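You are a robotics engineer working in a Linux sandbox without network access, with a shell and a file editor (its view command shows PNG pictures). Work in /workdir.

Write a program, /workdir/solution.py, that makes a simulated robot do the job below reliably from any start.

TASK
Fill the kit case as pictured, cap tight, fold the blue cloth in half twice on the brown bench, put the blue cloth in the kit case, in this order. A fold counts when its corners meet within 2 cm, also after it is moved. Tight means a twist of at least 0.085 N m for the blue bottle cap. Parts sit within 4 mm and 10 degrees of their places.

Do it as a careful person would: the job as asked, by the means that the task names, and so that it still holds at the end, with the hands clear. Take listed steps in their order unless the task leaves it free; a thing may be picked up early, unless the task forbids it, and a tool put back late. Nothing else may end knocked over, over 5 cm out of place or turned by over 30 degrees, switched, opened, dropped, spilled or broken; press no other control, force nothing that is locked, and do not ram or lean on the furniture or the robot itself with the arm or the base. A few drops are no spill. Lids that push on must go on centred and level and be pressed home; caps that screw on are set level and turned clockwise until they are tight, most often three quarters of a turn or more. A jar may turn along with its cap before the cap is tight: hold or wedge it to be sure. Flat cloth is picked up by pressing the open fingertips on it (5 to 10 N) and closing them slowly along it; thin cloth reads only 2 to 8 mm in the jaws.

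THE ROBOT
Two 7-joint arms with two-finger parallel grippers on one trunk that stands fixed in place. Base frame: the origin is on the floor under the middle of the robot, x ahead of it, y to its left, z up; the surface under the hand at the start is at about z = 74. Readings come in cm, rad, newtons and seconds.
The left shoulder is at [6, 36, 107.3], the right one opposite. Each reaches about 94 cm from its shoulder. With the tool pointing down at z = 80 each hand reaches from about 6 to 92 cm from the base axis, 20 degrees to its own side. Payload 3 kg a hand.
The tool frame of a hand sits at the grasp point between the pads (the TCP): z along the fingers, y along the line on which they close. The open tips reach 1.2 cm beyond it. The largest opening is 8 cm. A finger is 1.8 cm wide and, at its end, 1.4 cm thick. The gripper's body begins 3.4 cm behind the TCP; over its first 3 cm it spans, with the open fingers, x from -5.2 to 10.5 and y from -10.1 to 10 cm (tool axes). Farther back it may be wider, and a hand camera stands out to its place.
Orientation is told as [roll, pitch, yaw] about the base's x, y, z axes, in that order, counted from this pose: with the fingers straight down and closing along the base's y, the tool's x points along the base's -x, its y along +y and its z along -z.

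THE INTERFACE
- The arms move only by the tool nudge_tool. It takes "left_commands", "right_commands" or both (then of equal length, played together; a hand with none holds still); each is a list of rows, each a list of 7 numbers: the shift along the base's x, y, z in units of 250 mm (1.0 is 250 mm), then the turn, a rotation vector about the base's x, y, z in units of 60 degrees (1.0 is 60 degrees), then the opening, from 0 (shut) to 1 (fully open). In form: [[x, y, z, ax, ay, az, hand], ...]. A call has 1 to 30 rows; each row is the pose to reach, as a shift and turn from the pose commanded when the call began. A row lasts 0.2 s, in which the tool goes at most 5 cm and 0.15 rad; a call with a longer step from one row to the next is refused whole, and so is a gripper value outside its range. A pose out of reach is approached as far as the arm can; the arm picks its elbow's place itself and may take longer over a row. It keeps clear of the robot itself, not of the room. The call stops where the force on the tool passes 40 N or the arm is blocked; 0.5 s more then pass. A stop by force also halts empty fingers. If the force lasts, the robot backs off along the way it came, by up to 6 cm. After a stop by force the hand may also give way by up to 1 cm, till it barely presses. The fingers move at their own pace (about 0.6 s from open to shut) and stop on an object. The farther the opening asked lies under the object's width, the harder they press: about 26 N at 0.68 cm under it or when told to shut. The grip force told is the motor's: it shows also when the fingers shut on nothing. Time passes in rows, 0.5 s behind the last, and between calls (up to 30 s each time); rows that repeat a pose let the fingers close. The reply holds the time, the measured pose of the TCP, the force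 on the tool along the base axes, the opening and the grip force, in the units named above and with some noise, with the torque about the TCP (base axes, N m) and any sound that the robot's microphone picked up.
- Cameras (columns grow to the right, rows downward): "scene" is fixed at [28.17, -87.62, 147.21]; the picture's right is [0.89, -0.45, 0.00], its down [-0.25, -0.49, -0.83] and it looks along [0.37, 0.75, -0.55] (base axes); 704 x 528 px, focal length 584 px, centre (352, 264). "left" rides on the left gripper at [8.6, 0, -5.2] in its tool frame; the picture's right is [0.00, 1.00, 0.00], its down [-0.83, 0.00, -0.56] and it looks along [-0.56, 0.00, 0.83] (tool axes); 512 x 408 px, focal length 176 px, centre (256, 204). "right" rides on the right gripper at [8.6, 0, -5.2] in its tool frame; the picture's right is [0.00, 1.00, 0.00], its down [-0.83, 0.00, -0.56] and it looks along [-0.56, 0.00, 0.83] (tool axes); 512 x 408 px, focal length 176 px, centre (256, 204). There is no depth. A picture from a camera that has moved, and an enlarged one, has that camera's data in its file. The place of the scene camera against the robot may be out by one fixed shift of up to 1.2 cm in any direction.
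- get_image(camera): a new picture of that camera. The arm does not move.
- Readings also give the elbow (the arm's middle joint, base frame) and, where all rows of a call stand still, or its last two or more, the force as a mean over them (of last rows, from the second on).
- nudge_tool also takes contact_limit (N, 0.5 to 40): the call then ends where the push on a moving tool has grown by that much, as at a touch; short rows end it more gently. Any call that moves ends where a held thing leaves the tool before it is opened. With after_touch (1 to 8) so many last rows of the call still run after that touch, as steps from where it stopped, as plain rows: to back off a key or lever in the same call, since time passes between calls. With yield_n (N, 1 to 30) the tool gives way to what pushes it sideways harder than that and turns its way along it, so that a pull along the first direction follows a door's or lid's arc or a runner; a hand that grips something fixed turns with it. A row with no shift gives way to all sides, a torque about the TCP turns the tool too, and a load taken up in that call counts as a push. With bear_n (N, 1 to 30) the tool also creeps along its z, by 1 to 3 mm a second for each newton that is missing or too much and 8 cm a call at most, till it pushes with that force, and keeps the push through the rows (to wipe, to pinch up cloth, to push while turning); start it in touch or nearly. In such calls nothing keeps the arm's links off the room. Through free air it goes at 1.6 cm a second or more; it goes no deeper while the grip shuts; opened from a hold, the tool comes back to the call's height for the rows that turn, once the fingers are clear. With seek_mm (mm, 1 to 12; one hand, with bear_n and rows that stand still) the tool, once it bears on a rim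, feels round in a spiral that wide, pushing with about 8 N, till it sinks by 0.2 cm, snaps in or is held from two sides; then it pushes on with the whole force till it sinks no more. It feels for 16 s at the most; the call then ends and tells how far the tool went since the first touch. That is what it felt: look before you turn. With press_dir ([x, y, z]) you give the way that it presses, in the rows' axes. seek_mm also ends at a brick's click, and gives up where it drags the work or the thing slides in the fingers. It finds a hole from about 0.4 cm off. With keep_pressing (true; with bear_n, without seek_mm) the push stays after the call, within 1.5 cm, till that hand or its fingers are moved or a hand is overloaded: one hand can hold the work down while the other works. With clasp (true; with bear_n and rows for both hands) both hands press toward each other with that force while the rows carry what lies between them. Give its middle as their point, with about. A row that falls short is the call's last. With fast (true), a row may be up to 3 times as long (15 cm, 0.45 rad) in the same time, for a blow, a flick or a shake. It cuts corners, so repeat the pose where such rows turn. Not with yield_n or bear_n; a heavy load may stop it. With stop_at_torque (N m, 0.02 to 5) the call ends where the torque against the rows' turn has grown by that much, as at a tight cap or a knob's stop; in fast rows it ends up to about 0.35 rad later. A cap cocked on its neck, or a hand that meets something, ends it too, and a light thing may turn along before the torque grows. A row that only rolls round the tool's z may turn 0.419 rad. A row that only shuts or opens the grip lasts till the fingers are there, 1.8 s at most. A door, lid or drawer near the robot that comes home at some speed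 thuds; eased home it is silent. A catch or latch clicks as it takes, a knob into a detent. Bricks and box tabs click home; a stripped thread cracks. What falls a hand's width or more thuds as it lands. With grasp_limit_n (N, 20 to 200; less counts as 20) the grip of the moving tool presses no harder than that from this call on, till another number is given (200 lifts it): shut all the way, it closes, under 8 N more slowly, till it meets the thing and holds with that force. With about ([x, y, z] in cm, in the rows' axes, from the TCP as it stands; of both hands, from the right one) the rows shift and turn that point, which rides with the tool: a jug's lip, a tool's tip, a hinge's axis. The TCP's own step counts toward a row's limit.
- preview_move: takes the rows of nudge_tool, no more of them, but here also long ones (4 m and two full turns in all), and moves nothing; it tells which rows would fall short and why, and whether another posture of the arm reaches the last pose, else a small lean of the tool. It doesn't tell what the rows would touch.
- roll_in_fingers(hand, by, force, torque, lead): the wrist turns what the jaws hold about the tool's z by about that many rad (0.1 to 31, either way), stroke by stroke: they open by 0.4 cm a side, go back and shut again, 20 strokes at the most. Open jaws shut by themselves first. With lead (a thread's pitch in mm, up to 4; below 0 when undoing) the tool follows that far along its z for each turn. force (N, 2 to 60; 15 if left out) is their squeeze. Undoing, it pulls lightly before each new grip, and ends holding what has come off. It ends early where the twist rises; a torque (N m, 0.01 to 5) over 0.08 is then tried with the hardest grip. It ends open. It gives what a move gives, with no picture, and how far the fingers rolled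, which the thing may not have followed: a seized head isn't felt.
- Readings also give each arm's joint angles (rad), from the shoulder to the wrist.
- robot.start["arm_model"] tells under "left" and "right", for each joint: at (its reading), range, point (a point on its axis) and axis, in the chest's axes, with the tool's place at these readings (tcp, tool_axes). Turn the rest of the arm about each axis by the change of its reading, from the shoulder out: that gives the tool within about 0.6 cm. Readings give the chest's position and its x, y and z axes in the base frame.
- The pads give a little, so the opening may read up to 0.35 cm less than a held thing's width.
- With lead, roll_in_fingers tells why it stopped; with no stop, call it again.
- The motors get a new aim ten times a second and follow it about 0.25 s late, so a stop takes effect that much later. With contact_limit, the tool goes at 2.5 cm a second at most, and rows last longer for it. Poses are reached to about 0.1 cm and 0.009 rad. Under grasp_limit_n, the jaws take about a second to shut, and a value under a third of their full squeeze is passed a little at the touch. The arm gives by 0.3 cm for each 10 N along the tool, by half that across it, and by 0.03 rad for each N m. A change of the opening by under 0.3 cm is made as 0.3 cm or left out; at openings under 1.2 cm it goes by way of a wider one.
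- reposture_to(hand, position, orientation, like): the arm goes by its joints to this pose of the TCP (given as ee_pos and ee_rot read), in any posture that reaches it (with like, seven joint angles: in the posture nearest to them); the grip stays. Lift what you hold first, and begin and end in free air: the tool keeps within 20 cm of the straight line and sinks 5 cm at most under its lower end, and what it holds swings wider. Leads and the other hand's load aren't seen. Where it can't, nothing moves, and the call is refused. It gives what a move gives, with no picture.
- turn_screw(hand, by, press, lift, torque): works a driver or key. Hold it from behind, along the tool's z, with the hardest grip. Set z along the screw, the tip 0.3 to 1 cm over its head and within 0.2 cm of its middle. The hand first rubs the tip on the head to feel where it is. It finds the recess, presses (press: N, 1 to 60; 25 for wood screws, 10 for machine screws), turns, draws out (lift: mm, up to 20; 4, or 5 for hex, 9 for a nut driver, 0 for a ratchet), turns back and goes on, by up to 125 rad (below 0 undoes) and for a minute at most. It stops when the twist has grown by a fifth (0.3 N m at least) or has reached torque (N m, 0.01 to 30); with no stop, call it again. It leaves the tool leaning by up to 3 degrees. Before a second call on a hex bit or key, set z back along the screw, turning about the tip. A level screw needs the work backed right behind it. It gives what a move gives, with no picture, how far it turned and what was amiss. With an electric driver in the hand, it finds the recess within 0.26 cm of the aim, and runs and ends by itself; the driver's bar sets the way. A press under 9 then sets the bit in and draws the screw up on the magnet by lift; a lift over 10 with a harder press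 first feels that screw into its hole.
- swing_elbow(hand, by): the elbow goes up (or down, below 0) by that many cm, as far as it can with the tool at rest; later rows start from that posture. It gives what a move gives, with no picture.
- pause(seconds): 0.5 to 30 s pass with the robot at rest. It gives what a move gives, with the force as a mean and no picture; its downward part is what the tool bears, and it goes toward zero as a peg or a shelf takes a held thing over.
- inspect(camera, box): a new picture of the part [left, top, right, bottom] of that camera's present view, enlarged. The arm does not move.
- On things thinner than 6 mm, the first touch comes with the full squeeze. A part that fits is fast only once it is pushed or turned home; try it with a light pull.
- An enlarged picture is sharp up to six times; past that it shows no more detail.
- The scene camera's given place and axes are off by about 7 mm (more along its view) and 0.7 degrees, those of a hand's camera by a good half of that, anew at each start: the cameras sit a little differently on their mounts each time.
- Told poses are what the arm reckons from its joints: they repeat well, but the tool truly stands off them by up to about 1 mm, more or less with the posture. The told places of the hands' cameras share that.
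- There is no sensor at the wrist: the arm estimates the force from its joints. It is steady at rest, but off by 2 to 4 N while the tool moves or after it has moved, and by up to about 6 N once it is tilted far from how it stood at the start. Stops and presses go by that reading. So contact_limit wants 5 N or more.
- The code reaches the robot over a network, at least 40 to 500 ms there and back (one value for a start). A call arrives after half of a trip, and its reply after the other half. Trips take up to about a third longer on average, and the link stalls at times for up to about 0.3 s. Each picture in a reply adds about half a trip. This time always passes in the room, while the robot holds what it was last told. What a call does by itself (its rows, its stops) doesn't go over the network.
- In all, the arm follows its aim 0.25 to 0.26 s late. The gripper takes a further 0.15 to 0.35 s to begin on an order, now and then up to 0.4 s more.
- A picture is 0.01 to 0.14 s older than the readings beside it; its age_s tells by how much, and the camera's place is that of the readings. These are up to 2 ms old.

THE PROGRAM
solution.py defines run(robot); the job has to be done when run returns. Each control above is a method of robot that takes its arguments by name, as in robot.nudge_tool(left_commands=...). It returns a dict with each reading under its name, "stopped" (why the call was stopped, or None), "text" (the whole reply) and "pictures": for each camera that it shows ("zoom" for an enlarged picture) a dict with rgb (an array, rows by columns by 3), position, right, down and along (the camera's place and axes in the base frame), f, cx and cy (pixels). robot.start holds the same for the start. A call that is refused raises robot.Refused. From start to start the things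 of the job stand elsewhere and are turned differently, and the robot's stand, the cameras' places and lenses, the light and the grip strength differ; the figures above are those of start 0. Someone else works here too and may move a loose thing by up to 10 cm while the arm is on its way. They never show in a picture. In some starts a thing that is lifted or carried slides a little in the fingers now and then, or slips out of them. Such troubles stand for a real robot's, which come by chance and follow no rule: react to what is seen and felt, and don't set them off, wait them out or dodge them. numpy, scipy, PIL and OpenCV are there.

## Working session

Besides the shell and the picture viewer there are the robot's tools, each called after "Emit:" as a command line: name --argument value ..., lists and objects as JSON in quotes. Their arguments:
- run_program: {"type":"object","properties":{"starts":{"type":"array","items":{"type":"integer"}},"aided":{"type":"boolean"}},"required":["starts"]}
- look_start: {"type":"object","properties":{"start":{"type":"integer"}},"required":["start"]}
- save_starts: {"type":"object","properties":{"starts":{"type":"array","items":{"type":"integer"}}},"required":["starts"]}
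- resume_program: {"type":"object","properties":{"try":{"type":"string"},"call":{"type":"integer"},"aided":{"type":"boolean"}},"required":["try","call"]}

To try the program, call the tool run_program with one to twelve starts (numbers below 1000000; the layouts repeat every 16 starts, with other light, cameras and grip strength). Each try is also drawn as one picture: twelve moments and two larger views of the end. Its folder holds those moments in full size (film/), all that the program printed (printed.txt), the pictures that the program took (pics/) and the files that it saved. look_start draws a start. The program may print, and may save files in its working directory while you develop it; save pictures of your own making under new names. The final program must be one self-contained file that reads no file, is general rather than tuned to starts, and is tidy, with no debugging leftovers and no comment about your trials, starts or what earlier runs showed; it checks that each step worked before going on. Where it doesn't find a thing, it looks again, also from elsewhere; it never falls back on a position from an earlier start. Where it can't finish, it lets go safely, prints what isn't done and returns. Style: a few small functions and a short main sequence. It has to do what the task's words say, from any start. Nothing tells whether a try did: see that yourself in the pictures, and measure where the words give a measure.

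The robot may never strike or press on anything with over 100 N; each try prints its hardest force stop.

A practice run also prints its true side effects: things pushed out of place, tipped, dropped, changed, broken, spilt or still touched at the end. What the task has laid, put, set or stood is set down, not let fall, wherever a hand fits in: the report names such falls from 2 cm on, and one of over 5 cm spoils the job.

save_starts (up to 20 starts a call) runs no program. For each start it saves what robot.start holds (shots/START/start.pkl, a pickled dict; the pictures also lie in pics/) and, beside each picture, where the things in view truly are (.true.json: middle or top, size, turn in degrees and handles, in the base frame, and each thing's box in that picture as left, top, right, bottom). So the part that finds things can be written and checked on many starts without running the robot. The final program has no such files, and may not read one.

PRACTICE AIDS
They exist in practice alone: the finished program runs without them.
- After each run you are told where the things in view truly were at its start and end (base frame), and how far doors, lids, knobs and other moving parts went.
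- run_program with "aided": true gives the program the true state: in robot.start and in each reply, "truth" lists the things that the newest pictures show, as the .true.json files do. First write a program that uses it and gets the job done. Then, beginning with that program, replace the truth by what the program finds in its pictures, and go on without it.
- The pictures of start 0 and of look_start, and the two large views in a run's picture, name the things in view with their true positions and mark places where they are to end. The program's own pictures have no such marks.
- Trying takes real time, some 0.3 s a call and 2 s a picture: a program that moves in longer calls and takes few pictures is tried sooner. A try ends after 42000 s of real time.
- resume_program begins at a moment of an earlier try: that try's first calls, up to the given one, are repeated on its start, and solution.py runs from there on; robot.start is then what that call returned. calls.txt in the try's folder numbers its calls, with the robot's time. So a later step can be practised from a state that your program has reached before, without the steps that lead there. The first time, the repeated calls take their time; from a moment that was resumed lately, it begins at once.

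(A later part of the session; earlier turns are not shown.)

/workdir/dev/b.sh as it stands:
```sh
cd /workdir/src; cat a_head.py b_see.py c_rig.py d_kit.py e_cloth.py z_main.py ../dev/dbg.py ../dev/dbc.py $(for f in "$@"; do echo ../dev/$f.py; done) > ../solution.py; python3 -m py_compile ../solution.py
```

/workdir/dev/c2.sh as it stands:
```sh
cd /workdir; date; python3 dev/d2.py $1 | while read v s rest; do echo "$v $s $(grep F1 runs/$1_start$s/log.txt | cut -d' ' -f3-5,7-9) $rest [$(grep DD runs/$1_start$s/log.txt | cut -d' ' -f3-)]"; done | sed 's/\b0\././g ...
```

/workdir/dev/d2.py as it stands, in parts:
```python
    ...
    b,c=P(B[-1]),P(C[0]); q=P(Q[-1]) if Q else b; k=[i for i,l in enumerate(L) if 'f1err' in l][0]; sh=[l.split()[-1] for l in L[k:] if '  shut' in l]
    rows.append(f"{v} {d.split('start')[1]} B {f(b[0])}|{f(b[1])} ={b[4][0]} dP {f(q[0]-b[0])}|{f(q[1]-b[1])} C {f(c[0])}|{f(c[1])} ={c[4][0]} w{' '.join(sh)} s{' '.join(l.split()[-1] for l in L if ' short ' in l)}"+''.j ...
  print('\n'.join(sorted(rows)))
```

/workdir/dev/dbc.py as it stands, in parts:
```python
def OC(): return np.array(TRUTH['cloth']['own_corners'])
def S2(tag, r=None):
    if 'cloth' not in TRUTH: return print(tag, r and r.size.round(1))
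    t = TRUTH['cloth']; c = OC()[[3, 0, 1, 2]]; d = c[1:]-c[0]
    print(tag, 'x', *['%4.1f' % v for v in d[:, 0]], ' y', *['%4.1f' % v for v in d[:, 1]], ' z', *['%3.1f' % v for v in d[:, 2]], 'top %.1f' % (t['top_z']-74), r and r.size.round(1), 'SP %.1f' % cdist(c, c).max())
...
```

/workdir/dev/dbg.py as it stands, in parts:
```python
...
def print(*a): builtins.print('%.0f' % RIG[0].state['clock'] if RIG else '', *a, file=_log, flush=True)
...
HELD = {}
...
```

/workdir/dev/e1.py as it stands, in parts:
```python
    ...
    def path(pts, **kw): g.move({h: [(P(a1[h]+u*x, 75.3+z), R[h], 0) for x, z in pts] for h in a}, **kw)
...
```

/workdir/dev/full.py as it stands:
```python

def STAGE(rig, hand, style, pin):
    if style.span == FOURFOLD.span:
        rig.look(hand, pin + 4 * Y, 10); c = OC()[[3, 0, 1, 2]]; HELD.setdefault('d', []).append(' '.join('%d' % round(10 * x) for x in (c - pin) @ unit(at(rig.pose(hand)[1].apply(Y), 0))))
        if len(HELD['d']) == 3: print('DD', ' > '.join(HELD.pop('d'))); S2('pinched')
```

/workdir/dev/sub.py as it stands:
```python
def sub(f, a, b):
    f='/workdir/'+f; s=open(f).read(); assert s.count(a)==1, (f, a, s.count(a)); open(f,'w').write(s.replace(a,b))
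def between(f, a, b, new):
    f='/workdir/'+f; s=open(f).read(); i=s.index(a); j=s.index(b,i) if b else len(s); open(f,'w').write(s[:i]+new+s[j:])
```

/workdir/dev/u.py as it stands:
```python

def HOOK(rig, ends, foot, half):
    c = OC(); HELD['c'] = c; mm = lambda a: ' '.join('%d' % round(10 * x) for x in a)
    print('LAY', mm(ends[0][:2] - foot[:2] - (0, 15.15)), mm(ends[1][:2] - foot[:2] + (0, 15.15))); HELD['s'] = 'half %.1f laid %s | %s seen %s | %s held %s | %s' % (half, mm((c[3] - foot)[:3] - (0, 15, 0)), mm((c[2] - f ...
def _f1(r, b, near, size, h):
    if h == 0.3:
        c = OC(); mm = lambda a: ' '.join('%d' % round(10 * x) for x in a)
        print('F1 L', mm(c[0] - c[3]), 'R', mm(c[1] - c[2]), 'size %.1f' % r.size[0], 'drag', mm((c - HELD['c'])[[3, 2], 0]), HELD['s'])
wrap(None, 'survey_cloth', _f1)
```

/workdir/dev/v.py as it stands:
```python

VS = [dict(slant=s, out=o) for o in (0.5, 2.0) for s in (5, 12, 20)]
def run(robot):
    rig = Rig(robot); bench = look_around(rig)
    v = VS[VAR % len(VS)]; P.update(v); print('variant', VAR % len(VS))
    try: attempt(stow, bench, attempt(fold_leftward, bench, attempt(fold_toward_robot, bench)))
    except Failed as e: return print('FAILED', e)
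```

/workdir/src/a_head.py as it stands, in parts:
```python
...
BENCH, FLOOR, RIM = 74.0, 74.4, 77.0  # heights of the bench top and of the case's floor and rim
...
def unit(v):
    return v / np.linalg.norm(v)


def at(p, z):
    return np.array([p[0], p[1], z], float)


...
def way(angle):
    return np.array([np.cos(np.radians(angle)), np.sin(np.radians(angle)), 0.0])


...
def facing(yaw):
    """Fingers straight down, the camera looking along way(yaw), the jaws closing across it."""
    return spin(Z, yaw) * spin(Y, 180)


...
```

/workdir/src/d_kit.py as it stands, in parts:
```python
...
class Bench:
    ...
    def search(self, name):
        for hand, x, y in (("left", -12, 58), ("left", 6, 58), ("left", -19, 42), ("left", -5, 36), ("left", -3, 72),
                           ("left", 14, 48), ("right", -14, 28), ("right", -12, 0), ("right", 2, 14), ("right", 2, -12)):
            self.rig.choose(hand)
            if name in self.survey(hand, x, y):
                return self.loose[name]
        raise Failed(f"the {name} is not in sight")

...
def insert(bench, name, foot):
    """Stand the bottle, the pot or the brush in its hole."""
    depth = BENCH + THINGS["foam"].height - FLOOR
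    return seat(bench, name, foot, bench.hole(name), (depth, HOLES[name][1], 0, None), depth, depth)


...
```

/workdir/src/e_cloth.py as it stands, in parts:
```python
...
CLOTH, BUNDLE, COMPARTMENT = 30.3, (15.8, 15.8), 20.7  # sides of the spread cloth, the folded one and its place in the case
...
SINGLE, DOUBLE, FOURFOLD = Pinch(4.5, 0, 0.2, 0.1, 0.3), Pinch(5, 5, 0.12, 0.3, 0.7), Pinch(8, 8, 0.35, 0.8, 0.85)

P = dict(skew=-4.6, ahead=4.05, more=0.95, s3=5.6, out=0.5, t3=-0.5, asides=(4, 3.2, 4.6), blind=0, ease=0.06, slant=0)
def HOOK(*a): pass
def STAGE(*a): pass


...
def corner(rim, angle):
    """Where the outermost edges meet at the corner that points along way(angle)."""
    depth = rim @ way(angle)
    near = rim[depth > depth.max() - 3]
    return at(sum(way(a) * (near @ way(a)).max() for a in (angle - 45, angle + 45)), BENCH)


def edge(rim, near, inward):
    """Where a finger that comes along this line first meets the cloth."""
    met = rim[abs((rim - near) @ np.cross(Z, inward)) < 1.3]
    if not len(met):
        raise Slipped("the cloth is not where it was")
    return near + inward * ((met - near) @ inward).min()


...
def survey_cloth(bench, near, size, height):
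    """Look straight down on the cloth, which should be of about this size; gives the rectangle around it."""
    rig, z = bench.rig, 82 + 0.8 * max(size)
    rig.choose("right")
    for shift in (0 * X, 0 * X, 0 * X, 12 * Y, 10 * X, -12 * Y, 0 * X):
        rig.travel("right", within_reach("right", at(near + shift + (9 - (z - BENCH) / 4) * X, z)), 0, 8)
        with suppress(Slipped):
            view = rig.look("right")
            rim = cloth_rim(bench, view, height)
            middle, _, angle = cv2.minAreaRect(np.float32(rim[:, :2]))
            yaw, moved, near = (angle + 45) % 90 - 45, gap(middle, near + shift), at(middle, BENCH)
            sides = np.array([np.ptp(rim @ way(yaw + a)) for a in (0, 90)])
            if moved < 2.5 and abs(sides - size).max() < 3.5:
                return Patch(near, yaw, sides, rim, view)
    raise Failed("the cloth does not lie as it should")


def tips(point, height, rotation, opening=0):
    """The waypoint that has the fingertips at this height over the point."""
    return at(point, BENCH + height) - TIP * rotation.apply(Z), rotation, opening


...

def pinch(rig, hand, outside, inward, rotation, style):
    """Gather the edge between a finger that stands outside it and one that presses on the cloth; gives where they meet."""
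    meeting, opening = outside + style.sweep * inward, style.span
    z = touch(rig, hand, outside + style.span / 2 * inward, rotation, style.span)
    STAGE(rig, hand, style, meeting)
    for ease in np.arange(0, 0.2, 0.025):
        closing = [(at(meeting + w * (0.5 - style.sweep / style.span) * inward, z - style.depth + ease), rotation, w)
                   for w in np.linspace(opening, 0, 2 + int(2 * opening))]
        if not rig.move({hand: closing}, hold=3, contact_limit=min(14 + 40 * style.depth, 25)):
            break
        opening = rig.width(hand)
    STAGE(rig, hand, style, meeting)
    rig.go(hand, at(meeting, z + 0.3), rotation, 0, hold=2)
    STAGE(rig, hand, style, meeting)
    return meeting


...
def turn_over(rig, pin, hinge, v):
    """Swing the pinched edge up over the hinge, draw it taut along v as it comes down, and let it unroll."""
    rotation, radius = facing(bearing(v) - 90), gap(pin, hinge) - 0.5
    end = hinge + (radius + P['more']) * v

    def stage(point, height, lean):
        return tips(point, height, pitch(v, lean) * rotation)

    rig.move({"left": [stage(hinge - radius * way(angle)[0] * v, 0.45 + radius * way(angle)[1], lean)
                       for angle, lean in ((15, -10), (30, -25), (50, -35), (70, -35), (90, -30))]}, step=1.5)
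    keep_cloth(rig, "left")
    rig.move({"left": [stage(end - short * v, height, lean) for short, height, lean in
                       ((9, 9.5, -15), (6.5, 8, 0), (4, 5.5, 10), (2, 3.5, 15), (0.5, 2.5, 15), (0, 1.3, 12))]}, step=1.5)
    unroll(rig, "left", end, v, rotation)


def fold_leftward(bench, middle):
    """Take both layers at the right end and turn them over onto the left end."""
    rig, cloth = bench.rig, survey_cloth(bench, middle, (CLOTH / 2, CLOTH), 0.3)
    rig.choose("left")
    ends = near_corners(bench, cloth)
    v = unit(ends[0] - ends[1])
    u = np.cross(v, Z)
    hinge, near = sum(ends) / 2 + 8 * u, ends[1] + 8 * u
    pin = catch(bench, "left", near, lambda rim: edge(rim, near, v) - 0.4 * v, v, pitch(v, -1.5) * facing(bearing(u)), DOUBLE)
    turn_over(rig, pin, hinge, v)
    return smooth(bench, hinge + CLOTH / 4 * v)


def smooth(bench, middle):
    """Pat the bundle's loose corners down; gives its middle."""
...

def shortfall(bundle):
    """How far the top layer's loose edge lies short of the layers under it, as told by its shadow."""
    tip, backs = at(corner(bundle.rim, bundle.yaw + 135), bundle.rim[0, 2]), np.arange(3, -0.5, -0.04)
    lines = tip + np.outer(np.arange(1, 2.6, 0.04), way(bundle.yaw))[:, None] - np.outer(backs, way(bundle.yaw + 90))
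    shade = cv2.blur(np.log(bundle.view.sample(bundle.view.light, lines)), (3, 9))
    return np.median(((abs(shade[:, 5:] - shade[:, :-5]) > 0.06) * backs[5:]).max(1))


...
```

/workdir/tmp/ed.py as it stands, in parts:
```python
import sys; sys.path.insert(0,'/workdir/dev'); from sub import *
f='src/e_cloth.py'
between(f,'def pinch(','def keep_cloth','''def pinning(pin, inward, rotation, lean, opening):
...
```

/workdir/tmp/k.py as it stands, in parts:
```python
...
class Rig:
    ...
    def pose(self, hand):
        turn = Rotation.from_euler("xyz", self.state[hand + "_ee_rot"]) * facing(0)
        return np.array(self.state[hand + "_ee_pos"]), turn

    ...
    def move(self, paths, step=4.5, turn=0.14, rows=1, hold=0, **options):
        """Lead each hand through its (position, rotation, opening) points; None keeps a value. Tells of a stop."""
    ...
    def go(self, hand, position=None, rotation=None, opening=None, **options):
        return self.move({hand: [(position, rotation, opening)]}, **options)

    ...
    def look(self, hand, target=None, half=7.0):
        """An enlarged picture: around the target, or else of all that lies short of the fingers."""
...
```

View /workdir/tmp/a.png

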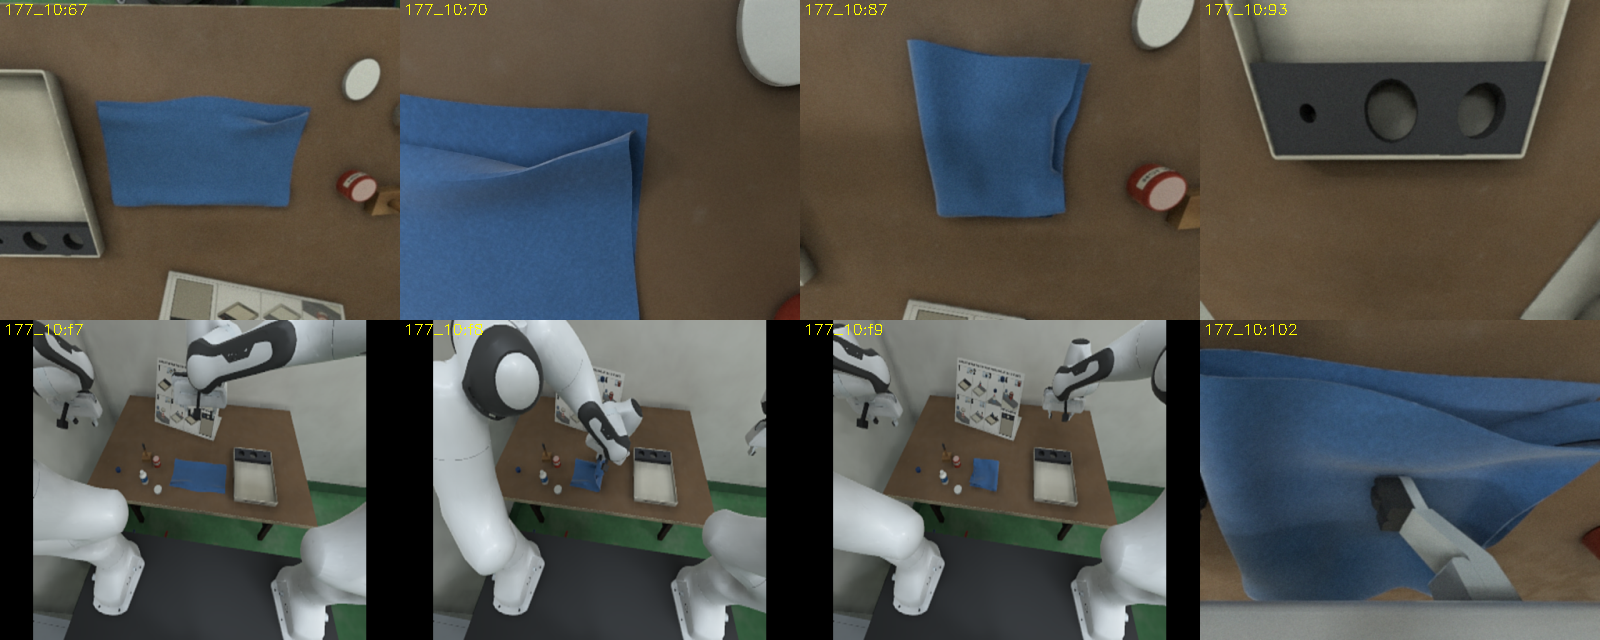

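```bash
cd /workdir; for r in 162 163 175 176 177; do for d in runs/${r}_*; do grep fold2 $d/log.txt | sed 's/.* z *\(.*\) top.*/\1/' | awk '{printf "%s>", $3}'; printf ' '; done; echo; done; python3 - <<'E'
import glob,cv2,numpy as np,re
ims=[]
for d in sorted(glob.glob('/workdir/runs/17[67]_*'))[:24]:
    L=open(d+'/log.txt').read(); m=re.search(r'^(\d+) f1err',L,re.M)
    if not m: continue
    t=int(m.group(1)); calls=[l.split() for l in open(d+'/calls.txt') if l.split()[-1]=='inspect']
    n=sum(float(c[1])<=t+0.6 for c in calls)
    fs=[f for f in sorted(glob.glob(d+'/pics/*.png'),key=lambda f:int(f.split('/')[-1].split('_')[0])) if '/000_' not in f]
    im=cv2.resize(cv2.imread(fs[n-1]),(600,480))[110:350,110:510].copy(); cv2.putText(im,d[14:],(3,14),0,.5,(0,255,255),1); ims.append(im)
ims=ims[:20]
cv2.imwrite('/workdir/tmp/a.png',np.vstack([np.hstack(ims[i:i+4]) for i in range(0,20,4)]))
E
```

```text
1.1>0.8> 1.5>0.9> 1.8>1.0> 2.3>1.0>  0.9>0.9> 1.4>1.0> 1.0>0.8> 1.2>0.7> 1.2>0.9> 0.2>0.2> 0.9>0.8> 
1.2>0.8>  1.7>1.0> 1.5>0.8> 1.5>0.8> 1.2>0.8> 1.6>1.1>  2.0>0.9> 1.4>1.0> 1.1>0.9> 1.7>0.9> 
0.7>0.6> 0.7>0.6> 0.9>0.7> 1.4>0.8> 1.8>0.8> 1.1>0.8> 0.5>0.5> 1.0>0.8>  1.1>0.7> 0.8>0.7> 1.0>0.7> 
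 1.0>0.8> 1.3>0.8> 1.6>0.6> 1.1>0.8> 1.4>0.7> 1.0>0.7> 1.1>0.9> 0.5>0.0> 0.3>0.3> 1.6>0.6> 0.7>0.4> 
0.9>0.8> 2.6>2.3> 1.1>0.8> 0.8>0.7> 1.1>0.8> 0.9>0.7> 0.8>0.6> 0.9>0.7> 1.3>0.9> 0.8>0.6>  0.9>0.7> 
```

View /workdir/tmp/a.png

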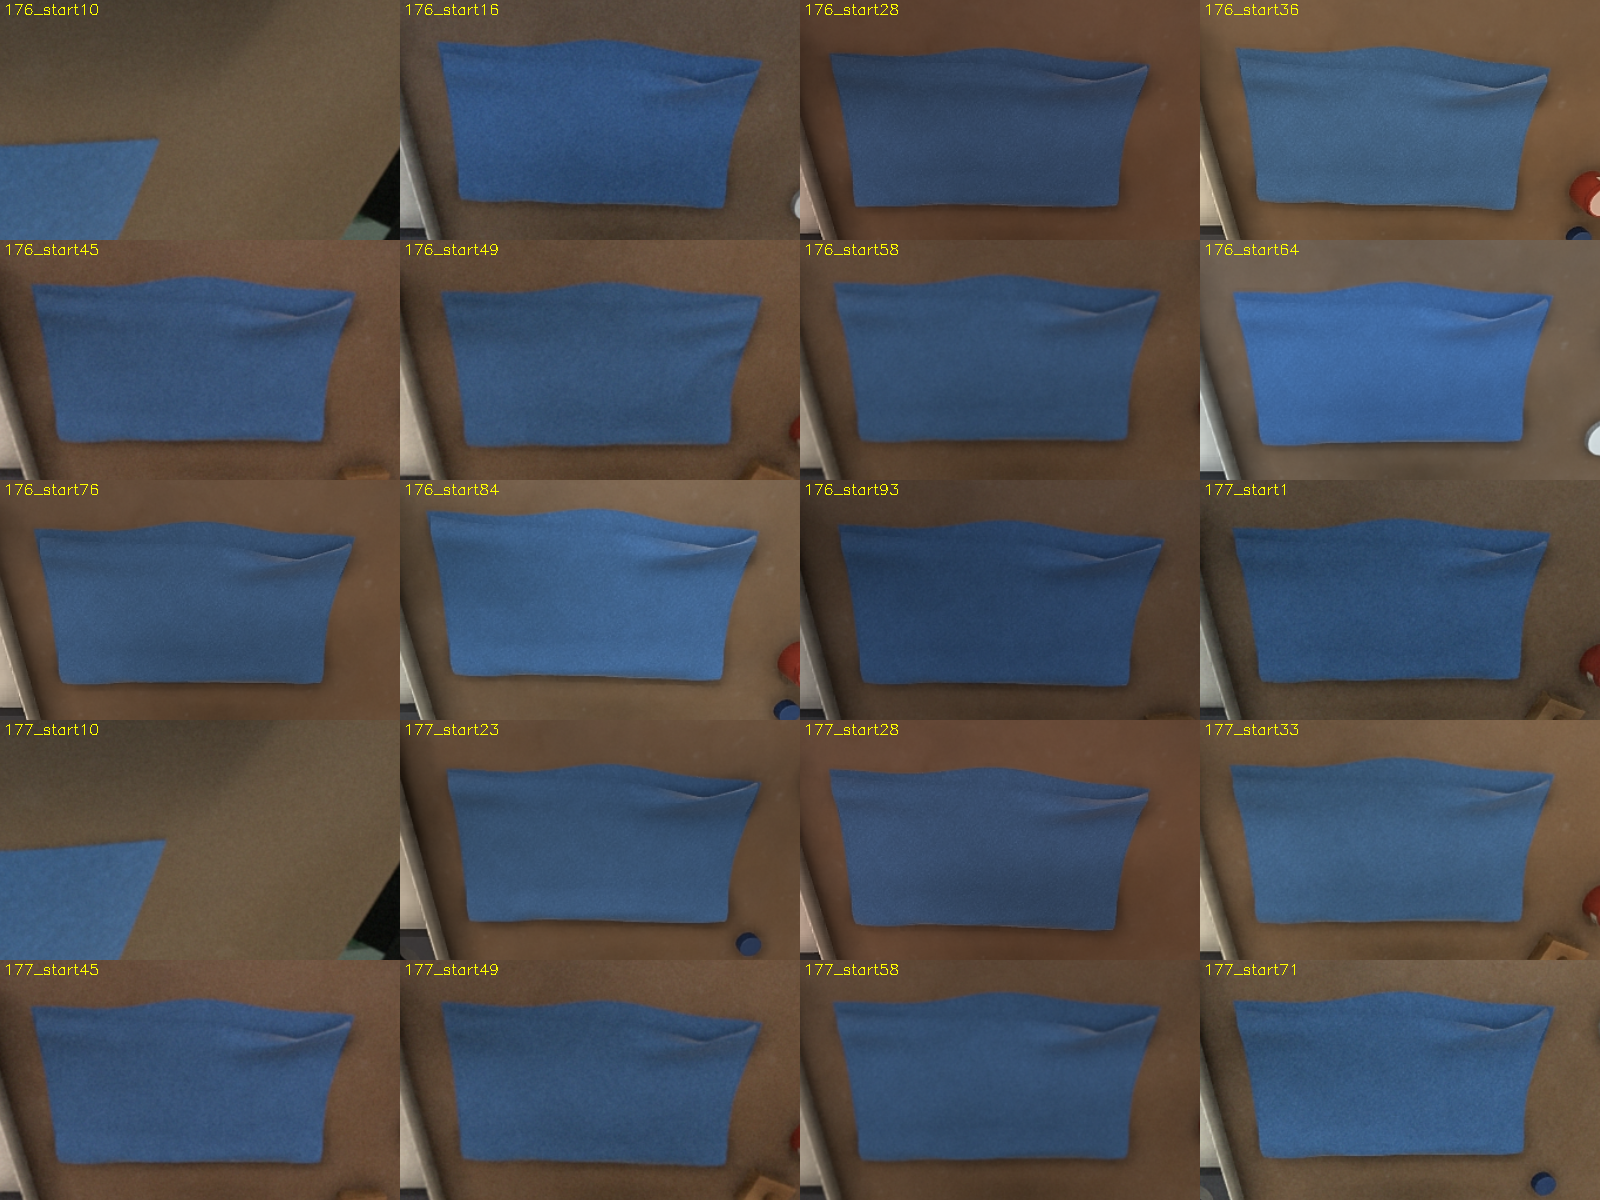

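```bash
cd /workdir; python3 - <<'E'
import sys; sys.path.insert(0,'dev')
from sub import *
f='src/e_cloth.py'
sub(f,"(9 - (z - BENCH) / 4) * X","(14 - (z - BENCH) / 2) * X")
sub(f,"out=0.5,","out=2.1, out2=0.75, side=0.2, pat=(4, 2.5),")
sub(f,"slant=0","slant=5")
sub(f,"edge(rim, near, v) - 0.4 * v","edge(rim, near, v) - P['out2'] * v")
sub(f,"end = hinge + (radius + P['more']) * v","end = hinge + (radius + P['more']) * v + P['side'] * np.cross(Z, v)")
sub(f,"""    hinge, near = sum(ends) / 2 + 8 * u, ends[1] + 8 * u
""","""    hinge, near = sum(ends) / 2 + 8 * u, ends[1] + 8 * u
    if P['pat']: pat(rig, "left", ends[0] - P['pat'][0] * v + P['pat'][1] * u)
""")
between(f,"    return smooth(bench, hinge","def shortfall",'''    bundle = survey_cloth(bench, hinge + CLOTH / 4 * v, BUNDLE, 0.5)
    pat(rig, "right", corner(bundle.rim, bundle.yaw + 135) - 2.8 * way(bundle.yaw + 135))
    return bundle.middle


''')
sub(f,"def pinch(rig",'''def pat(rig, hand, point):
    """Press a kink in the cloth flat."""
    rig.move({hand: [tips(point, height, facing(0), 1.5) for height in (7, 5, 4, 3, 2, 1.5)]})
    rig.go(hand, *tips(point, 0.35, facing(0), 1.5), step=0.2, hold=2, contact_limit=8)


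def pinch(rig''')
sub('dev/v.py',"[dict(slant=s, out=o) for o in (0.5, 2.0) for s in (5, 12, 20)]","[dict(pat=p, skew=s, ahead=a) for s, a in ((-4.6, 4.05), (-6, 4.25)) for p in ((4, 2.5), (2, 2), (4.5, 3.5))]")
between('dev/u.py','def STAGE',None,'''def STAGE(rig, hand, style, pin):
    if style.span != SINGLE.span:
        HELD.setdefault('d', [])
        if len(HELD['d']) == 1: return HELD['d'].append('>')
        rig.look(hand, pin + 4 * Y, 10); c = OC()[[3, 0, 1, 2]]; d = (c - pin) @ unit(at(rig.pose(hand)[1].apply(Y), 0))
        HELD['d'].append(' '.join('%d' % round(10 * x) for x in (d if style.span == 8 else -d[2:])))
        if style.span != 8 and len(HELD['d']) == 1: HELD['d'][0] = 'L%d,%d,%d ' % tuple(10 * (c[1] - c[0])) + HELD['d'][0]
        if len(HELD['d']) == 3: print('DD', ''.join(HELD.pop('d'))); style.span == 8 and S2('pinched')
''')
sub('dev/c2.sh',"cut -d' ' -f3-)]","cut -d' ' -f3- | tr '\\n' ';')]")
sub('dev/d2.py',"if ' short ' in l","if ' short ' in l and 'reach' not in l")
E
sh dev/b.sh u v full
```

```text
Traceback (most recent call last):
  File "<stdin>", line 27, in <module>
  File "/workdir/dev/sub.py", line 4, in between
    f='/workdir/'+f; s=open(f).read(); i=s.index(a); j=s.index(b,i) if b else len(s); open(f,'w').write(s[:i]+new+s[j:])
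                                         ~~~~~~~^^^
ValueError: substring not found
```

Emit:
run_program --starts '[1,10,20,28,33,45,48,58,65,76,81,93]' --aided true

```text
start 1: the program ran to its end; ended at 354 s after 155 calls; force stops 0; side effects: none; picture: runs/178_start1/film.png
truly, at the start (base frame, cm): silver dip bottle middle [55.4, 30.1, 77.6], turned 78.0 degrees; red polish pot middle [65.5, 22.0, 76.1], turned 85.0 degrees; round brush middle [71.9, 18.4, 79.2], turned 70.0 degrees; blue bottle cap middle [52.2, 22.5, 74.8], turned 43.0 degrees; white pot lid middle [76.3, 31.2, 74.5], turned -166.0 degrees; blue cloth middle [60.6, -1.2, 74.0], its own corners [[44.3, 13.9, 74.1], [45.5, -16.3, 74.1], [75.9, -15.7, 74.1], [74.7, 14.5, 74.1]], 100% lying open; brown bench top [79.0, -2.0, 74.0], turned -90.0 degrees; kit case top [61.0, -32.0, 74.4], turned -90.0 degrees; kit case middle [64.0, -32.0, 75.5], turned -90.0 degrees; brush block middle [71.9, 18.4, 75.2], turned -110.0 degrees
truly, at the end (base frame, cm): silver dip bottle middle [55.4, 30.1, 77.6], turned 78.0 degrees; red polish pot middle [65.5, 22.0, 76.1], turned 85.0 degrees; round brush middle [71.9, 18.4, 79.2], turned 70.0 degrees; blue bottle cap middle [52.2, 22.5, 74.8], turned 43.0 degrees; white pot lid middle [76.3, 31.2, 74.5], turned -166.0 degrees; blue cloth middle [60.9, -33.7, 74.9], its own corners [[54.2, -26.8, 74.6], [54.8, -25.5, 75.1], [54.0, -26.2, 75.1], [53.7, -26.7, 74.5]], 26% lying open; brown bench top [79.0, -2.0, 74.0], turned -90.0 degrees; kit case top [61.0, -32.0, 74.4], turned -90.0 degrees; kit case middle [64.0, -32.0, 75.5], turned -90.0 degrees

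start 10: the program ran to its end; ended at 319 s after 129 calls; force stops 0; side effects: none; picture: runs/178_start10/film.png
truly, at the start (base frame, cm): silver dip bottle middle [39.0, 36.8, 77.6], turned -144.0 degrees; red polish pot middle [48.9, 32.5, 76.1], turned -74.0 degrees; round brush middle [51.5, 39.3, 79.2], turned 96.0 degrees; blue bottle cap middle [42.9, 53.5, 74.8], turned 52.0 degrees; white pot lid middle [35.7, 28.7, 74.5], turned -115.0 degrees; blue cloth middle [53.0, 6.7, 74.0], its own corners [[36.9, 22.0, 74.1], [37.7, -8.2, 74.1], [68.1, -8.0, 74.1], [67.3, 22.2, 74.1]], 100% lying open; brown bench top [64.0, 8.0, 74.0], turned -90.0 degrees; kit case top [46.0, -22.0, 74.4], turned -90.0 degrees; brush block middle [51.5, 39.3, 75.2], turned -84.0 degrees; kit case middle [49.0, -22.0, 75.5], turned -90.0 degrees
truly, at the end (base frame, cm): silver dip bottle middle [39.0, 36.8, 77.6], turned -144.0 degrees; red polish pot middle [48.9, 32.5, 76.1], turned -74.0 degrees; round brush middle [51.5, 39.3, 79.2], turned 96.0 degrees; blue bottle cap middle [42.9, 53.5, 74.8], turned 52.0 degrees; white pot lid middle [43.3, 29.6, 74.5], turned -128.0 degrees; blue cloth middle [45.5, -23.6, 74.9], its own corners [[39.3, -17.2, 74.6], [38.6, -16.7, 75.8], [38.3, -17.4, 76.3], [38.2, -16.8, 74.5]], 26% lying open; brown bench top [64.0, 8.0, 74.0], turned -90.0 degrees; kit case top [46.0, -22.0, 74.4], turned -90.0 degrees; kit case middle [49.0, -22.0, 75.5], turned -90.0 degrees; brush block middle [51.5, 39.3, 75.2], turned -84.0 degrees

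start 20: the program ran to its end; ended at 222 s after 111 calls; force stops 0; side effects: none; picture: runs/178_start20/film.png
truly, at the start (base frame, cm): silver dip bottle middle [42.5, 38.1, 77.6], turned -62.0 degrees; red polish pot middle [51.6, 26.2, 76.1], turned -141.0 degrees; round brush middle [58.8, 34.0, 79.2], turned 97.0 degrees; blue bottle cap middle [57.8, 26.9, 74.8], turned -94.0 degrees; white pot lid middle [41.2, 30.7, 74.5], turned 141.0 degrees; blue cloth middle [49.1, 2.2, 74.0], its own corners [[33.4, 17.9, 74.1], [33.5, -12.4, 74.1], [63.8, -12.9, 74.1], [63.8, 17.4, 74.1]], 100% lying open; brown bench top [64.0, 3.0, 74.0], turned -90.0 degrees; kit case top [46.0, -27.0, 74.4], turned -90.0 degrees; brush block middle [58.8, 34.0, 75.2], turned -83.0 degrees; kit case middle [49.0, -27.0, 75.5], turned -90.0 degrees
truly, at the end (base frame, cm): silver dip bottle middle [42.5, 38.1, 77.6], turned -62.0 degrees; red polish pot middle [51.6, 26.2, 76.1], turned -141.0 degrees; round brush middle [58.8, 34.0, 79.2], turned 97.0 degrees; blue bottle cap middle [57.8, 26.9, 74.8], turned -94.0 degrees; white pot lid middle [41.2, 30.7, 74.5], turned 141.0 degrees; blue cloth middle [45.8, -29.5, 75.3], its own corners [[38.6, -23.5, 75.9], [38.7, -23.0, 75.8], [38.7, -23.3, 76.1], [38.7, -23.2, 74.5]], 23% lying open; brown bench top [64.0, 3.0, 74.0], turned -90.0 degrees; kit case top [46.0, -27.0, 74.4], turned -90.0 degrees; kit case middle [49.0, -27.0, 75.5], turned -90.0 degrees; brush block middle [58.8, 34.0, 75.2], turned -83.0 degrees

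start 28: the program ran to its end; ended at 282 s after 128 calls; force stops 0; side effects: none; picture: runs/178_start28/film.png
truly, at the start (base frame, cm): silver dip bottle middle [64.6, 27.8, 77.6], turned -18.0 degrees; red polish pot middle [48.7, 21.5, 76.1], turned 161.0 degrees; round brush middle [70.7, 20.5, 79.2], turned 67.0 degrees; blue bottle cap middle [58.5, 32.6, 74.8], turned -101.0 degrees; white pot lid middle [44.9, 28.4, 74.5], turned -148.0 degrees; blue cloth middle [49.7, -7.0, 74.0], its own corners [[31.3, 5.4, 74.1], [37.2, -24.3, 74.1], [67.1, -18.9, 74.1], [61.2, 10.8, 74.1]], 100% lying open; brown bench top [64.0, -7.0, 74.0], turned -90.0 degrees; kit case top [46.0, -37.0, 74.4], turned -90.0 degrees; care kit leaflet middle [84.4, -12.4, 87.3], turned -87.0 degrees; kit case middle [49.0, -37.0, 75.5], turned -90.0 degrees; brush block middle [70.7, 20.5, 75.2], turned -113.0 degrees
truly, at the end (base frame, cm): silver dip bottle middle [64.6, 27.8, 77.6], turned -18.0 degrees; red polish pot middle [48.7, 21.5, 76.1], turned 161.0 degrees; round brush middle [70.7, 20.5, 79.2], turned 67.0 degrees; blue bottle cap middle [58.5, 32.6, 74.8], turned -101.0 degrees; white pot lid middle [44.9, 28.4, 74.5], turned -148.0 degrees; blue cloth middle [45.5, -38.8, 74.9], its own corners [[37.8, -32.0, 74.7], [38.4, -32.0, 75.1], [38.1, -32.4, 75.4], [38.3, -31.9, 74.5]], 25% lying open; brown bench top [64.0, -7.0, 74.0], turned -90.0 degrees; kit case top [46.0, -37.0, 74.4], turned -90.0 degrees; kit case middle [49.0, -37.0, 75.5], turned -90.0 degrees; care kit leaflet middle [84.4, -12.4, 87.3], turned -87.0 degrees

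start 33: the program ran to its end; ended at 308 s after 149 calls; force stops 0; side effects: none; picture: runs/178_start33/film.png
truly, at the start (base frame, cm): silver dip bottle middle [55.4, 30.1, 77.6], turned 78.0 degrees; red polish pot middle [65.5, 22.0, 76.1], turned 85.0 degrees; round brush middle [71.9, 18.4, 79.2], turned 70.0 degrees; blue bottle cap middle [52.2, 22.5, 74.8], turned 43.0 degrees; white pot lid middle [76.3, 31.2, 74.5], turned -166.0 degrees; blue cloth middle [60.6, -1.2, 74.0], its own corners [[44.3, 13.9, 74.1], [45.5, -16.3, 74.1], [75.9, -15.7, 74.1], [74.7, 14.5, 74.1]], 100% lying open; brown bench top [79.0, -2.0, 74.0], turned -90.0 degrees; kit case top [61.0, -32.0, 74.4], turned -90.0 degrees; brush block middle [71.9, 18.4, 75.2], turned -110.0 degrees; kit case middle [64.0, -32.0, 75.5], turned -90.0 degrees
truly, at the end (base frame, cm): silver dip bottle middle [55.4, 30.1, 77.6], turned 78.0 degrees; red polish pot middle [65.5, 22.0, 76.1], turned 85.0 degrees; round brush middle [71.9, 18.4, 79.2], turned 70.0 degrees; blue bottle cap middle [52.2, 22.5, 74.8], turned 43.0 degrees; white pot lid middle [76.3, 31.2, 74.5], turned -166.0 degrees; blue cloth middle [60.7, -33.5, 74.9], its own corners [[53.2, -26.8, 74.6], [54.4, -25.3, 75.2], [53.4, -26.1, 74.9], [54.2, -26.7, 74.5]], 28% lying open; brown bench top [79.0, -2.0, 74.0], turned -90.0 degrees; kit case top [61.0, -32.0, 74.4], turned -90.0 degrees; kit case middle [64.0, -32.0, 75.5], turned -90.0 degrees

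start 45: the program ran to its end; ended at 290 s after 130 calls; force stops 0; side effects: none; picture: runs/178_start45/film.png
truly, at the start (base frame, cm): silver dip bottle middle [49.0, 33.4, 77.6], turned 43.0 degrees; red polish pot middle [53.9, 23.8, 76.1], turned -135.0 degrees; round brush middle [63.9, 19.2, 79.2], turned 95.0 degrees; blue bottle cap middle [47.2, 21.2, 74.8], turned 39.0 degrees; white pot lid middle [64.5, 34.8, 74.5], turned 169.0 degrees; blue cloth middle [57.0, -3.2, 74.0], its own corners [[39.2, 10.2, 74.1], [43.6, -19.8, 74.1], [73.7, -16.0, 74.1], [69.4, 13.9, 74.1]], 100% lying open; brown bench top [69.0, -2.0, 74.0], turned -90.0 degrees; kit case top [51.0, -32.0, 74.4], turned -90.0 degrees; brush block middle [63.9, 19.2, 75.2], turned -85.0 degrees; kit case middle [54.0, -32.0, 75.5], turned -90.0 degrees; care kit leaflet middle [88.5, 1.6, 87.3], turned -79.0 degrees
truly, at the end (base frame, cm): silver dip bottle middle [49.0, 33.4, 77.6], turned 43.0 degrees; red polish pot middle [53.9, 23.8, 76.1], turned -135.0 degrees; round brush middle [63.9, 19.2, 79.2], turned 95.0 degrees; blue bottle cap middle [47.2, 21.2, 74.8], turned 39.0 degrees; white pot lid middle [64.5, 34.8, 74.5], turned 169.0 degrees; blue cloth middle [50.4, -32.9, 74.9], its own corners [[43.3, -25.7, 74.5], [43.2, -25.9, 74.8], [42.6, -26.0, 74.9], [43.9, -25.7, 74.5]], 26% lying open; brown bench top [69.0, -2.0, 74.0], turned -90.0 degrees; kit case top [51.0, -32.0, 74.4], turned -90.0 degrees; kit case middle [54.0, -32.0, 75.5], turned -90.0 degrees

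start 48: the program ran to its end; ended at 301 s after 128 calls; force stops 0; side effects: none; picture: runs/178_start48/film.png
truly, at the start (base frame, cm): silver dip bottle middle [71.6, 45.4, 77.6], turned 162.0 degrees; red polish pot middle [42.6, 40.7, 76.1], turned 57.0 degrees; round brush middle [70.7, 36.8, 79.2], turned 89.0 degrees; blue bottle cap middle [42.3, 31.1, 74.8], turned 29.0 degrees; white pot lid middle [52.6, 33.1, 74.5], turned 79.0 degrees; blue cloth middle [51.8, 6.5, 74.0], its own corners [[35.5, 21.6, 74.1], [36.8, -8.7, 74.1], [67.1, -8.0, 74.1], [65.9, 22.2, 74.1]], 100% lying open; brown bench top [64.0, 8.0, 74.0], turned -90.0 degrees; kit case top [46.0, -22.0, 74.4], turned -90.0 degrees; care kit leaflet middle [84.4, -3.9, 87.3], turned -85.0 degrees; brush block middle [70.7, 36.8, 75.2], turned -91.0 degrees; kit case middle [49.0, -22.0, 75.5], turned -90.0 degrees
truly, at the end (base frame, cm): silver dip bottle middle [71.6, 45.4, 77.6], turned 162.0 degrees; red polish pot middle [42.6, 40.7, 76.1], turned 57.0 degrees; round brush middle [70.7, 36.8, 79.2], turned 89.0 degrees; blue bottle cap middle [42.3, 31.1, 74.8], turned 29.0 degrees; white pot lid middle [52.6, 33.1, 74.5], turned 79.0 degrees; blue cloth middle [45.4, -24.0, 74.9], its own corners [[37.5, -17.6, 74.8], [38.3, -17.6, 75.1], [37.4, -17.8, 75.2], [37.7, -17.5, 74.5]], 26% lying open; brown bench top [64.0, 8.0, 74.0], turned -90.0 degrees; kit case top [46.0, -22.0, 74.4], turned -90.0 degrees; kit case middle [49.0, -22.0, 75.5], turned -90.0 degrees; care kit leaflet middle [84.4, -3.9, 87.3], turned -85.0 degrees; brush block middle [70.7, 36.8, 75.2], turned -91.0 degrees

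start 58: the program ran to its end; ended at 288 s after 138 calls; force stops 0; side effects: none; picture: runs/178_start58/film.png
truly, at the start (base frame, cm): silver dip bottle middle [39.0, 36.8, 77.6], turned -144.0 degrees; red polish pot middle [48.9, 32.5, 76.1], turned -74.0 degrees; round brush middle [51.5, 39.3, 79.2], turned 96.0 degrees; blue bottle cap middle [42.9, 53.5, 74.8], turned 52.0 degrees; white pot lid middle [35.7, 28.7, 74.5], turned -115.0 degrees; blue cloth middle [53.0, 6.7, 74.0], its own corners [[36.9, 22.0, 74.1], [37.7, -8.2, 74.1], [68.1, -8.0, 74.1], [67.3, 22.2, 74.1]], 100% lying open; brown bench top [64.0, 8.0, 74.0], turned -90.0 degrees; kit case top [46.0, -22.0, 74.4], turned -90.0 degrees; brush block middle [51.5, 39.3, 75.2], turned -84.0 degrees; kit case middle [49.0, -22.0, 75.5], turned -90.0 degrees; care kit leaflet middle [82.1, 19.6, 87.3], turned -103.0 degrees
truly, at the end (base frame, cm): silver dip bottle middle [39.0, 36.8, 77.6], turned -144.0 degrees; red polish pot middle [48.9, 32.5, 76.1], turned -74.0 degrees; round brush middle [51.5, 39.3, 79.2], turned 96.0 degrees; blue bottle cap middle [42.9, 53.5, 74.8], turned 52.0 degrees; white pot lid middle [35.7, 28.7, 74.5], turned -115.0 degrees; blue cloth middle [45.4, -23.7, 75.1], its own corners [[37.4, -17.4, 74.6], [38.7, -17.0, 75.2], [38.1, -17.6, 75.5], [37.0, -17.5, 74.5]], 25% lying open; brown bench top [64.0, 8.0, 74.0], turned -90.0 degrees; kit case top [46.0, -22.0, 74.4], turned -90.0 degrees; kit case middle [49.0, -22.0, 75.5], turned -90.0 degrees; brush block middle [51.5, 39.3, 75.2], turned -84.0 degrees

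start 65: the program ran to its end; ended at 256 s after 135 calls; force stops 0; side effects: none; picture: runs/178_start65/film.png
truly, at the start (base frame, cm): silver dip bottle middle [55.4, 30.1, 77.6], turned 78.0 degrees; red polish pot middle [65.5, 22.0, 76.1], turned 85.0 degrees; round brush middle [71.9, 18.4, 79.2], turned 70.0 degrees; blue bottle cap middle [52.2, 22.5, 74.8], turned 43.0 degrees; white pot lid middle [76.3, 31.2, 74.5], turned -166.0 degrees; blue cloth middle [60.6, -1.2, 74.0], its own corners [[44.3, 13.9, 74.1], [45.5, -16.3, 74.1], [75.9, -15.7, 74.1], [74.7, 14.5, 74.1]], 100% lying open; brown bench top [79.0, -2.0, 74.0], turned -90.0 degrees; kit case top [61.0, -32.0, 74.4], turned -90.0 degrees; brush block middle [71.9, 18.4, 75.2], turned -110.0 degrees; kit case middle [64.0, -32.0, 75.5], turned -90.0 degrees
truly, at the end (base frame, cm): silver dip bottle middle [55.4, 30.1, 77.6], turned 78.0 degrees; red polish pot middle [65.5, 22.0, 76.1], turned 85.0 degrees; round brush middle [71.9, 18.4, 79.2], turned 70.0 degrees; blue bottle cap middle [52.2, 22.5, 74.8], turned 43.0 degrees; white pot lid middle [76.3, 31.2, 74.5], turned -166.0 degrees; blue cloth middle [60.7, -33.3, 74.9], its own corners [[52.9, -26.8, 74.6], [54.4, -26.1, 75.2], [53.6, -26.7, 75.2], [52.9, -26.5, 74.5]], 26% lying open; brown bench top [79.0, -2.0, 74.0], turned -90.0 degrees; kit case top [61.0, -32.0, 74.4], turned -90.0 degrees; kit case middle [64.0, -32.0, 75.5], turned -90.0 degrees

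start 76: the program ran to its end; ended at 265 s after 121 calls; force stops 0; side effects: none; picture: runs/178_start76/film.png
truly, at the start (base frame, cm): silver dip bottle middle [64.6, 27.9, 77.6], turned -18.0 degrees; red polish pot middle [48.7, 21.5, 76.1], turned 161.0 degrees; round brush middle [70.7, 20.5, 79.2], turned 67.0 degrees; blue bottle cap middle [58.5, 32.6, 74.8], turned -101.0 degrees; white pot lid middle [44.9, 28.4, 74.5], turned -148.0 degrees; blue cloth middle [49.7, -7.0, 74.0], its own corners [[31.3, 5.4, 74.1], [37.2, -24.3, 74.1], [67.1, -18.9, 74.1], [61.2, 10.8, 74.1]], 100% lying open; brown bench top [64.0, -7.0, 74.0], turned -90.0 degrees; kit case top [46.0, -37.0, 74.4], turned -90.0 degrees; care kit leaflet middle [84.4, -12.3, 87.3], turned -87.0 degrees; brush block middle [70.7, 20.5, 75.2], turned -113.0 degrees; kit case middle [49.0, -37.0, 75.5], turned -90.0 degrees
truly, at the end (base frame, cm): silver dip bottle middle [64.6, 27.9, 77.6], turned -18.0 degrees; red polish pot middle [48.7, 21.5, 76.1], turned 161.0 degrees; round brush middle [70.7, 20.5, 79.2], turned 67.0 degrees; blue bottle cap middle [58.5, 32.6, 74.8], turned -101.0 degrees; white pot lid middle [44.9, 28.4, 74.5], turned -148.0 degrees; blue cloth middle [45.4, -39.1, 74.9], its own corners [[38.2, -31.9, 75.1], [39.0, -31.9, 75.5], [38.4, -32.7, 75.4], [38.9, -31.6, 74.5]], 26% lying open; brown bench top [64.0, -7.0, 74.0], turned -90.0 degrees; kit case top [46.0, -37.0, 74.4], turned -90.0 degrees; kit case middle [49.0, -37.0, 75.5], turned -90.0 degrees; care kit leaflet middle [84.4, -12.3, 87.3], turned -87.0 degrees

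start 81: the program ran to its end; ended at 311 s after 151 calls; force stops 0; side effects: none; picture: runs/178_start81/film.png
truly, at the start (base frame, cm): silver dip bottle middle [55.4, 30.1, 77.6], turned 78.0 degrees; red polish pot middle [65.5, 22.0, 76.1], turned 85.0 degrees; round brush middle [71.9, 18.4, 79.2], turned 70.0 degrees; blue bottle cap middle [52.2, 22.5, 74.8], turned 43.0 degrees; white pot lid middle [76.3, 31.2, 74.5], turned -166.0 degrees; blue cloth middle [60.6, -1.2, 74.0], its own corners [[44.3, 13.9, 74.1], [45.5, -16.3, 74.1], [75.9, -15.7, 74.1], [74.7, 14.5, 74.1]], 100% lying open; brown bench top [79.0, -2.0, 74.0], turned -90.0 degrees; kit case top [61.0, -32.0, 74.4], turned -90.0 degrees; kit case middle [64.0, -32.0, 75.5], turned -90.0 degrees; brush block middle [71.9, 18.4, 75.2], turned -110.0 degrees; care kit leaflet middle [99.2, -2.7, 87.3], turned -89.0 degrees
truly, at the end (base frame, cm): silver dip bottle middle [55.4, 30.1, 77.6], turned 78.0 degrees; red polish pot middle [65.5, 22.0, 76.1], turned 85.0 degrees; round brush middle [71.9, 18.4, 79.2], turned 70.0 degrees; blue bottle cap middle [52.2, 22.5, 74.8], turned 43.0 degrees; white pot lid middle [76.3, 31.2, 74.5], turned -166.0 degrees; blue cloth middle [60.6, -33.4, 74.9], its own corners [[52.5, -26.5, 74.5], [53.8, -26.2, 75.4], [54.0, -26.6, 75.4], [53.3, -26.5, 74.5]], 26% lying open; brown bench top [79.0, -2.0, 74.0], turned -90.0 degrees; kit case top [61.0, -32.0, 74.4], turned -90.0 degrees; kit case middle [64.0, -32.0, 75.5], turned -90.0 degrees

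start 93: the program ran to its end; ended at 293 s after 131 calls; force stops 0; side effects: none; picture: runs/178_start93/film.png
truly, at the start (base frame, cm): silver dip bottle middle [49.0, 33.3, 77.6], turned 43.0 degrees; red polish pot middle [53.9, 23.8, 76.1], turned -135.0 degrees; round brush middle [63.9, 19.2, 79.2], turned 95.0 degrees; blue bottle cap middle [47.2, 21.2, 74.8], turned 39.0 degrees; white pot lid middle [64.6, 34.8, 74.5], turned 169.0 degrees; blue cloth middle [57.0, -3.2, 74.0], its own corners [[39.2, 10.1, 74.1], [43.6, -19.8, 74.1], [73.7, -16.0, 74.1], [69.4, 13.9, 74.1]], 100% lying open; brown bench top [69.0, -2.0, 74.0], turned -90.0 degrees; kit case top [51.0, -32.0, 74.4], turned -90.0 degrees; brush block middle [63.9, 19.2, 75.2], turned -85.0 degrees; kit case middle [54.0, -32.0, 75.5], turned -90.0 degrees
truly, at the end (base frame, cm): silver dip bottle middle [49.0, 33.3, 77.6], turned 43.0 degrees; red polish pot middle [53.9, 23.8, 76.1], turned -135.0 degrees; round brush middle [63.9, 19.2, 79.2], turned 95.0 degrees; blue bottle cap middle [47.2, 21.2, 74.8], turned 39.0 degrees; white pot lid middle [64.6, 34.8, 74.5], turned 169.0 degrees; blue cloth middle [50.5, -33.3, 74.8], its own corners [[42.3, -26.2, 75.2], [44.5, -25.8, 75.3], [44.4, -26.0, 75.3], [43.0, -26.1, 74.5]], 27% lying open; brown bench top [69.0, -2.0, 74.0], turned -90.0 degrees; kit case top [51.0, -32.0, 74.4], turned -90.0 degrees; kit case middle [54.0, -32.0, 75.5], turned -90.0 degrees
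```

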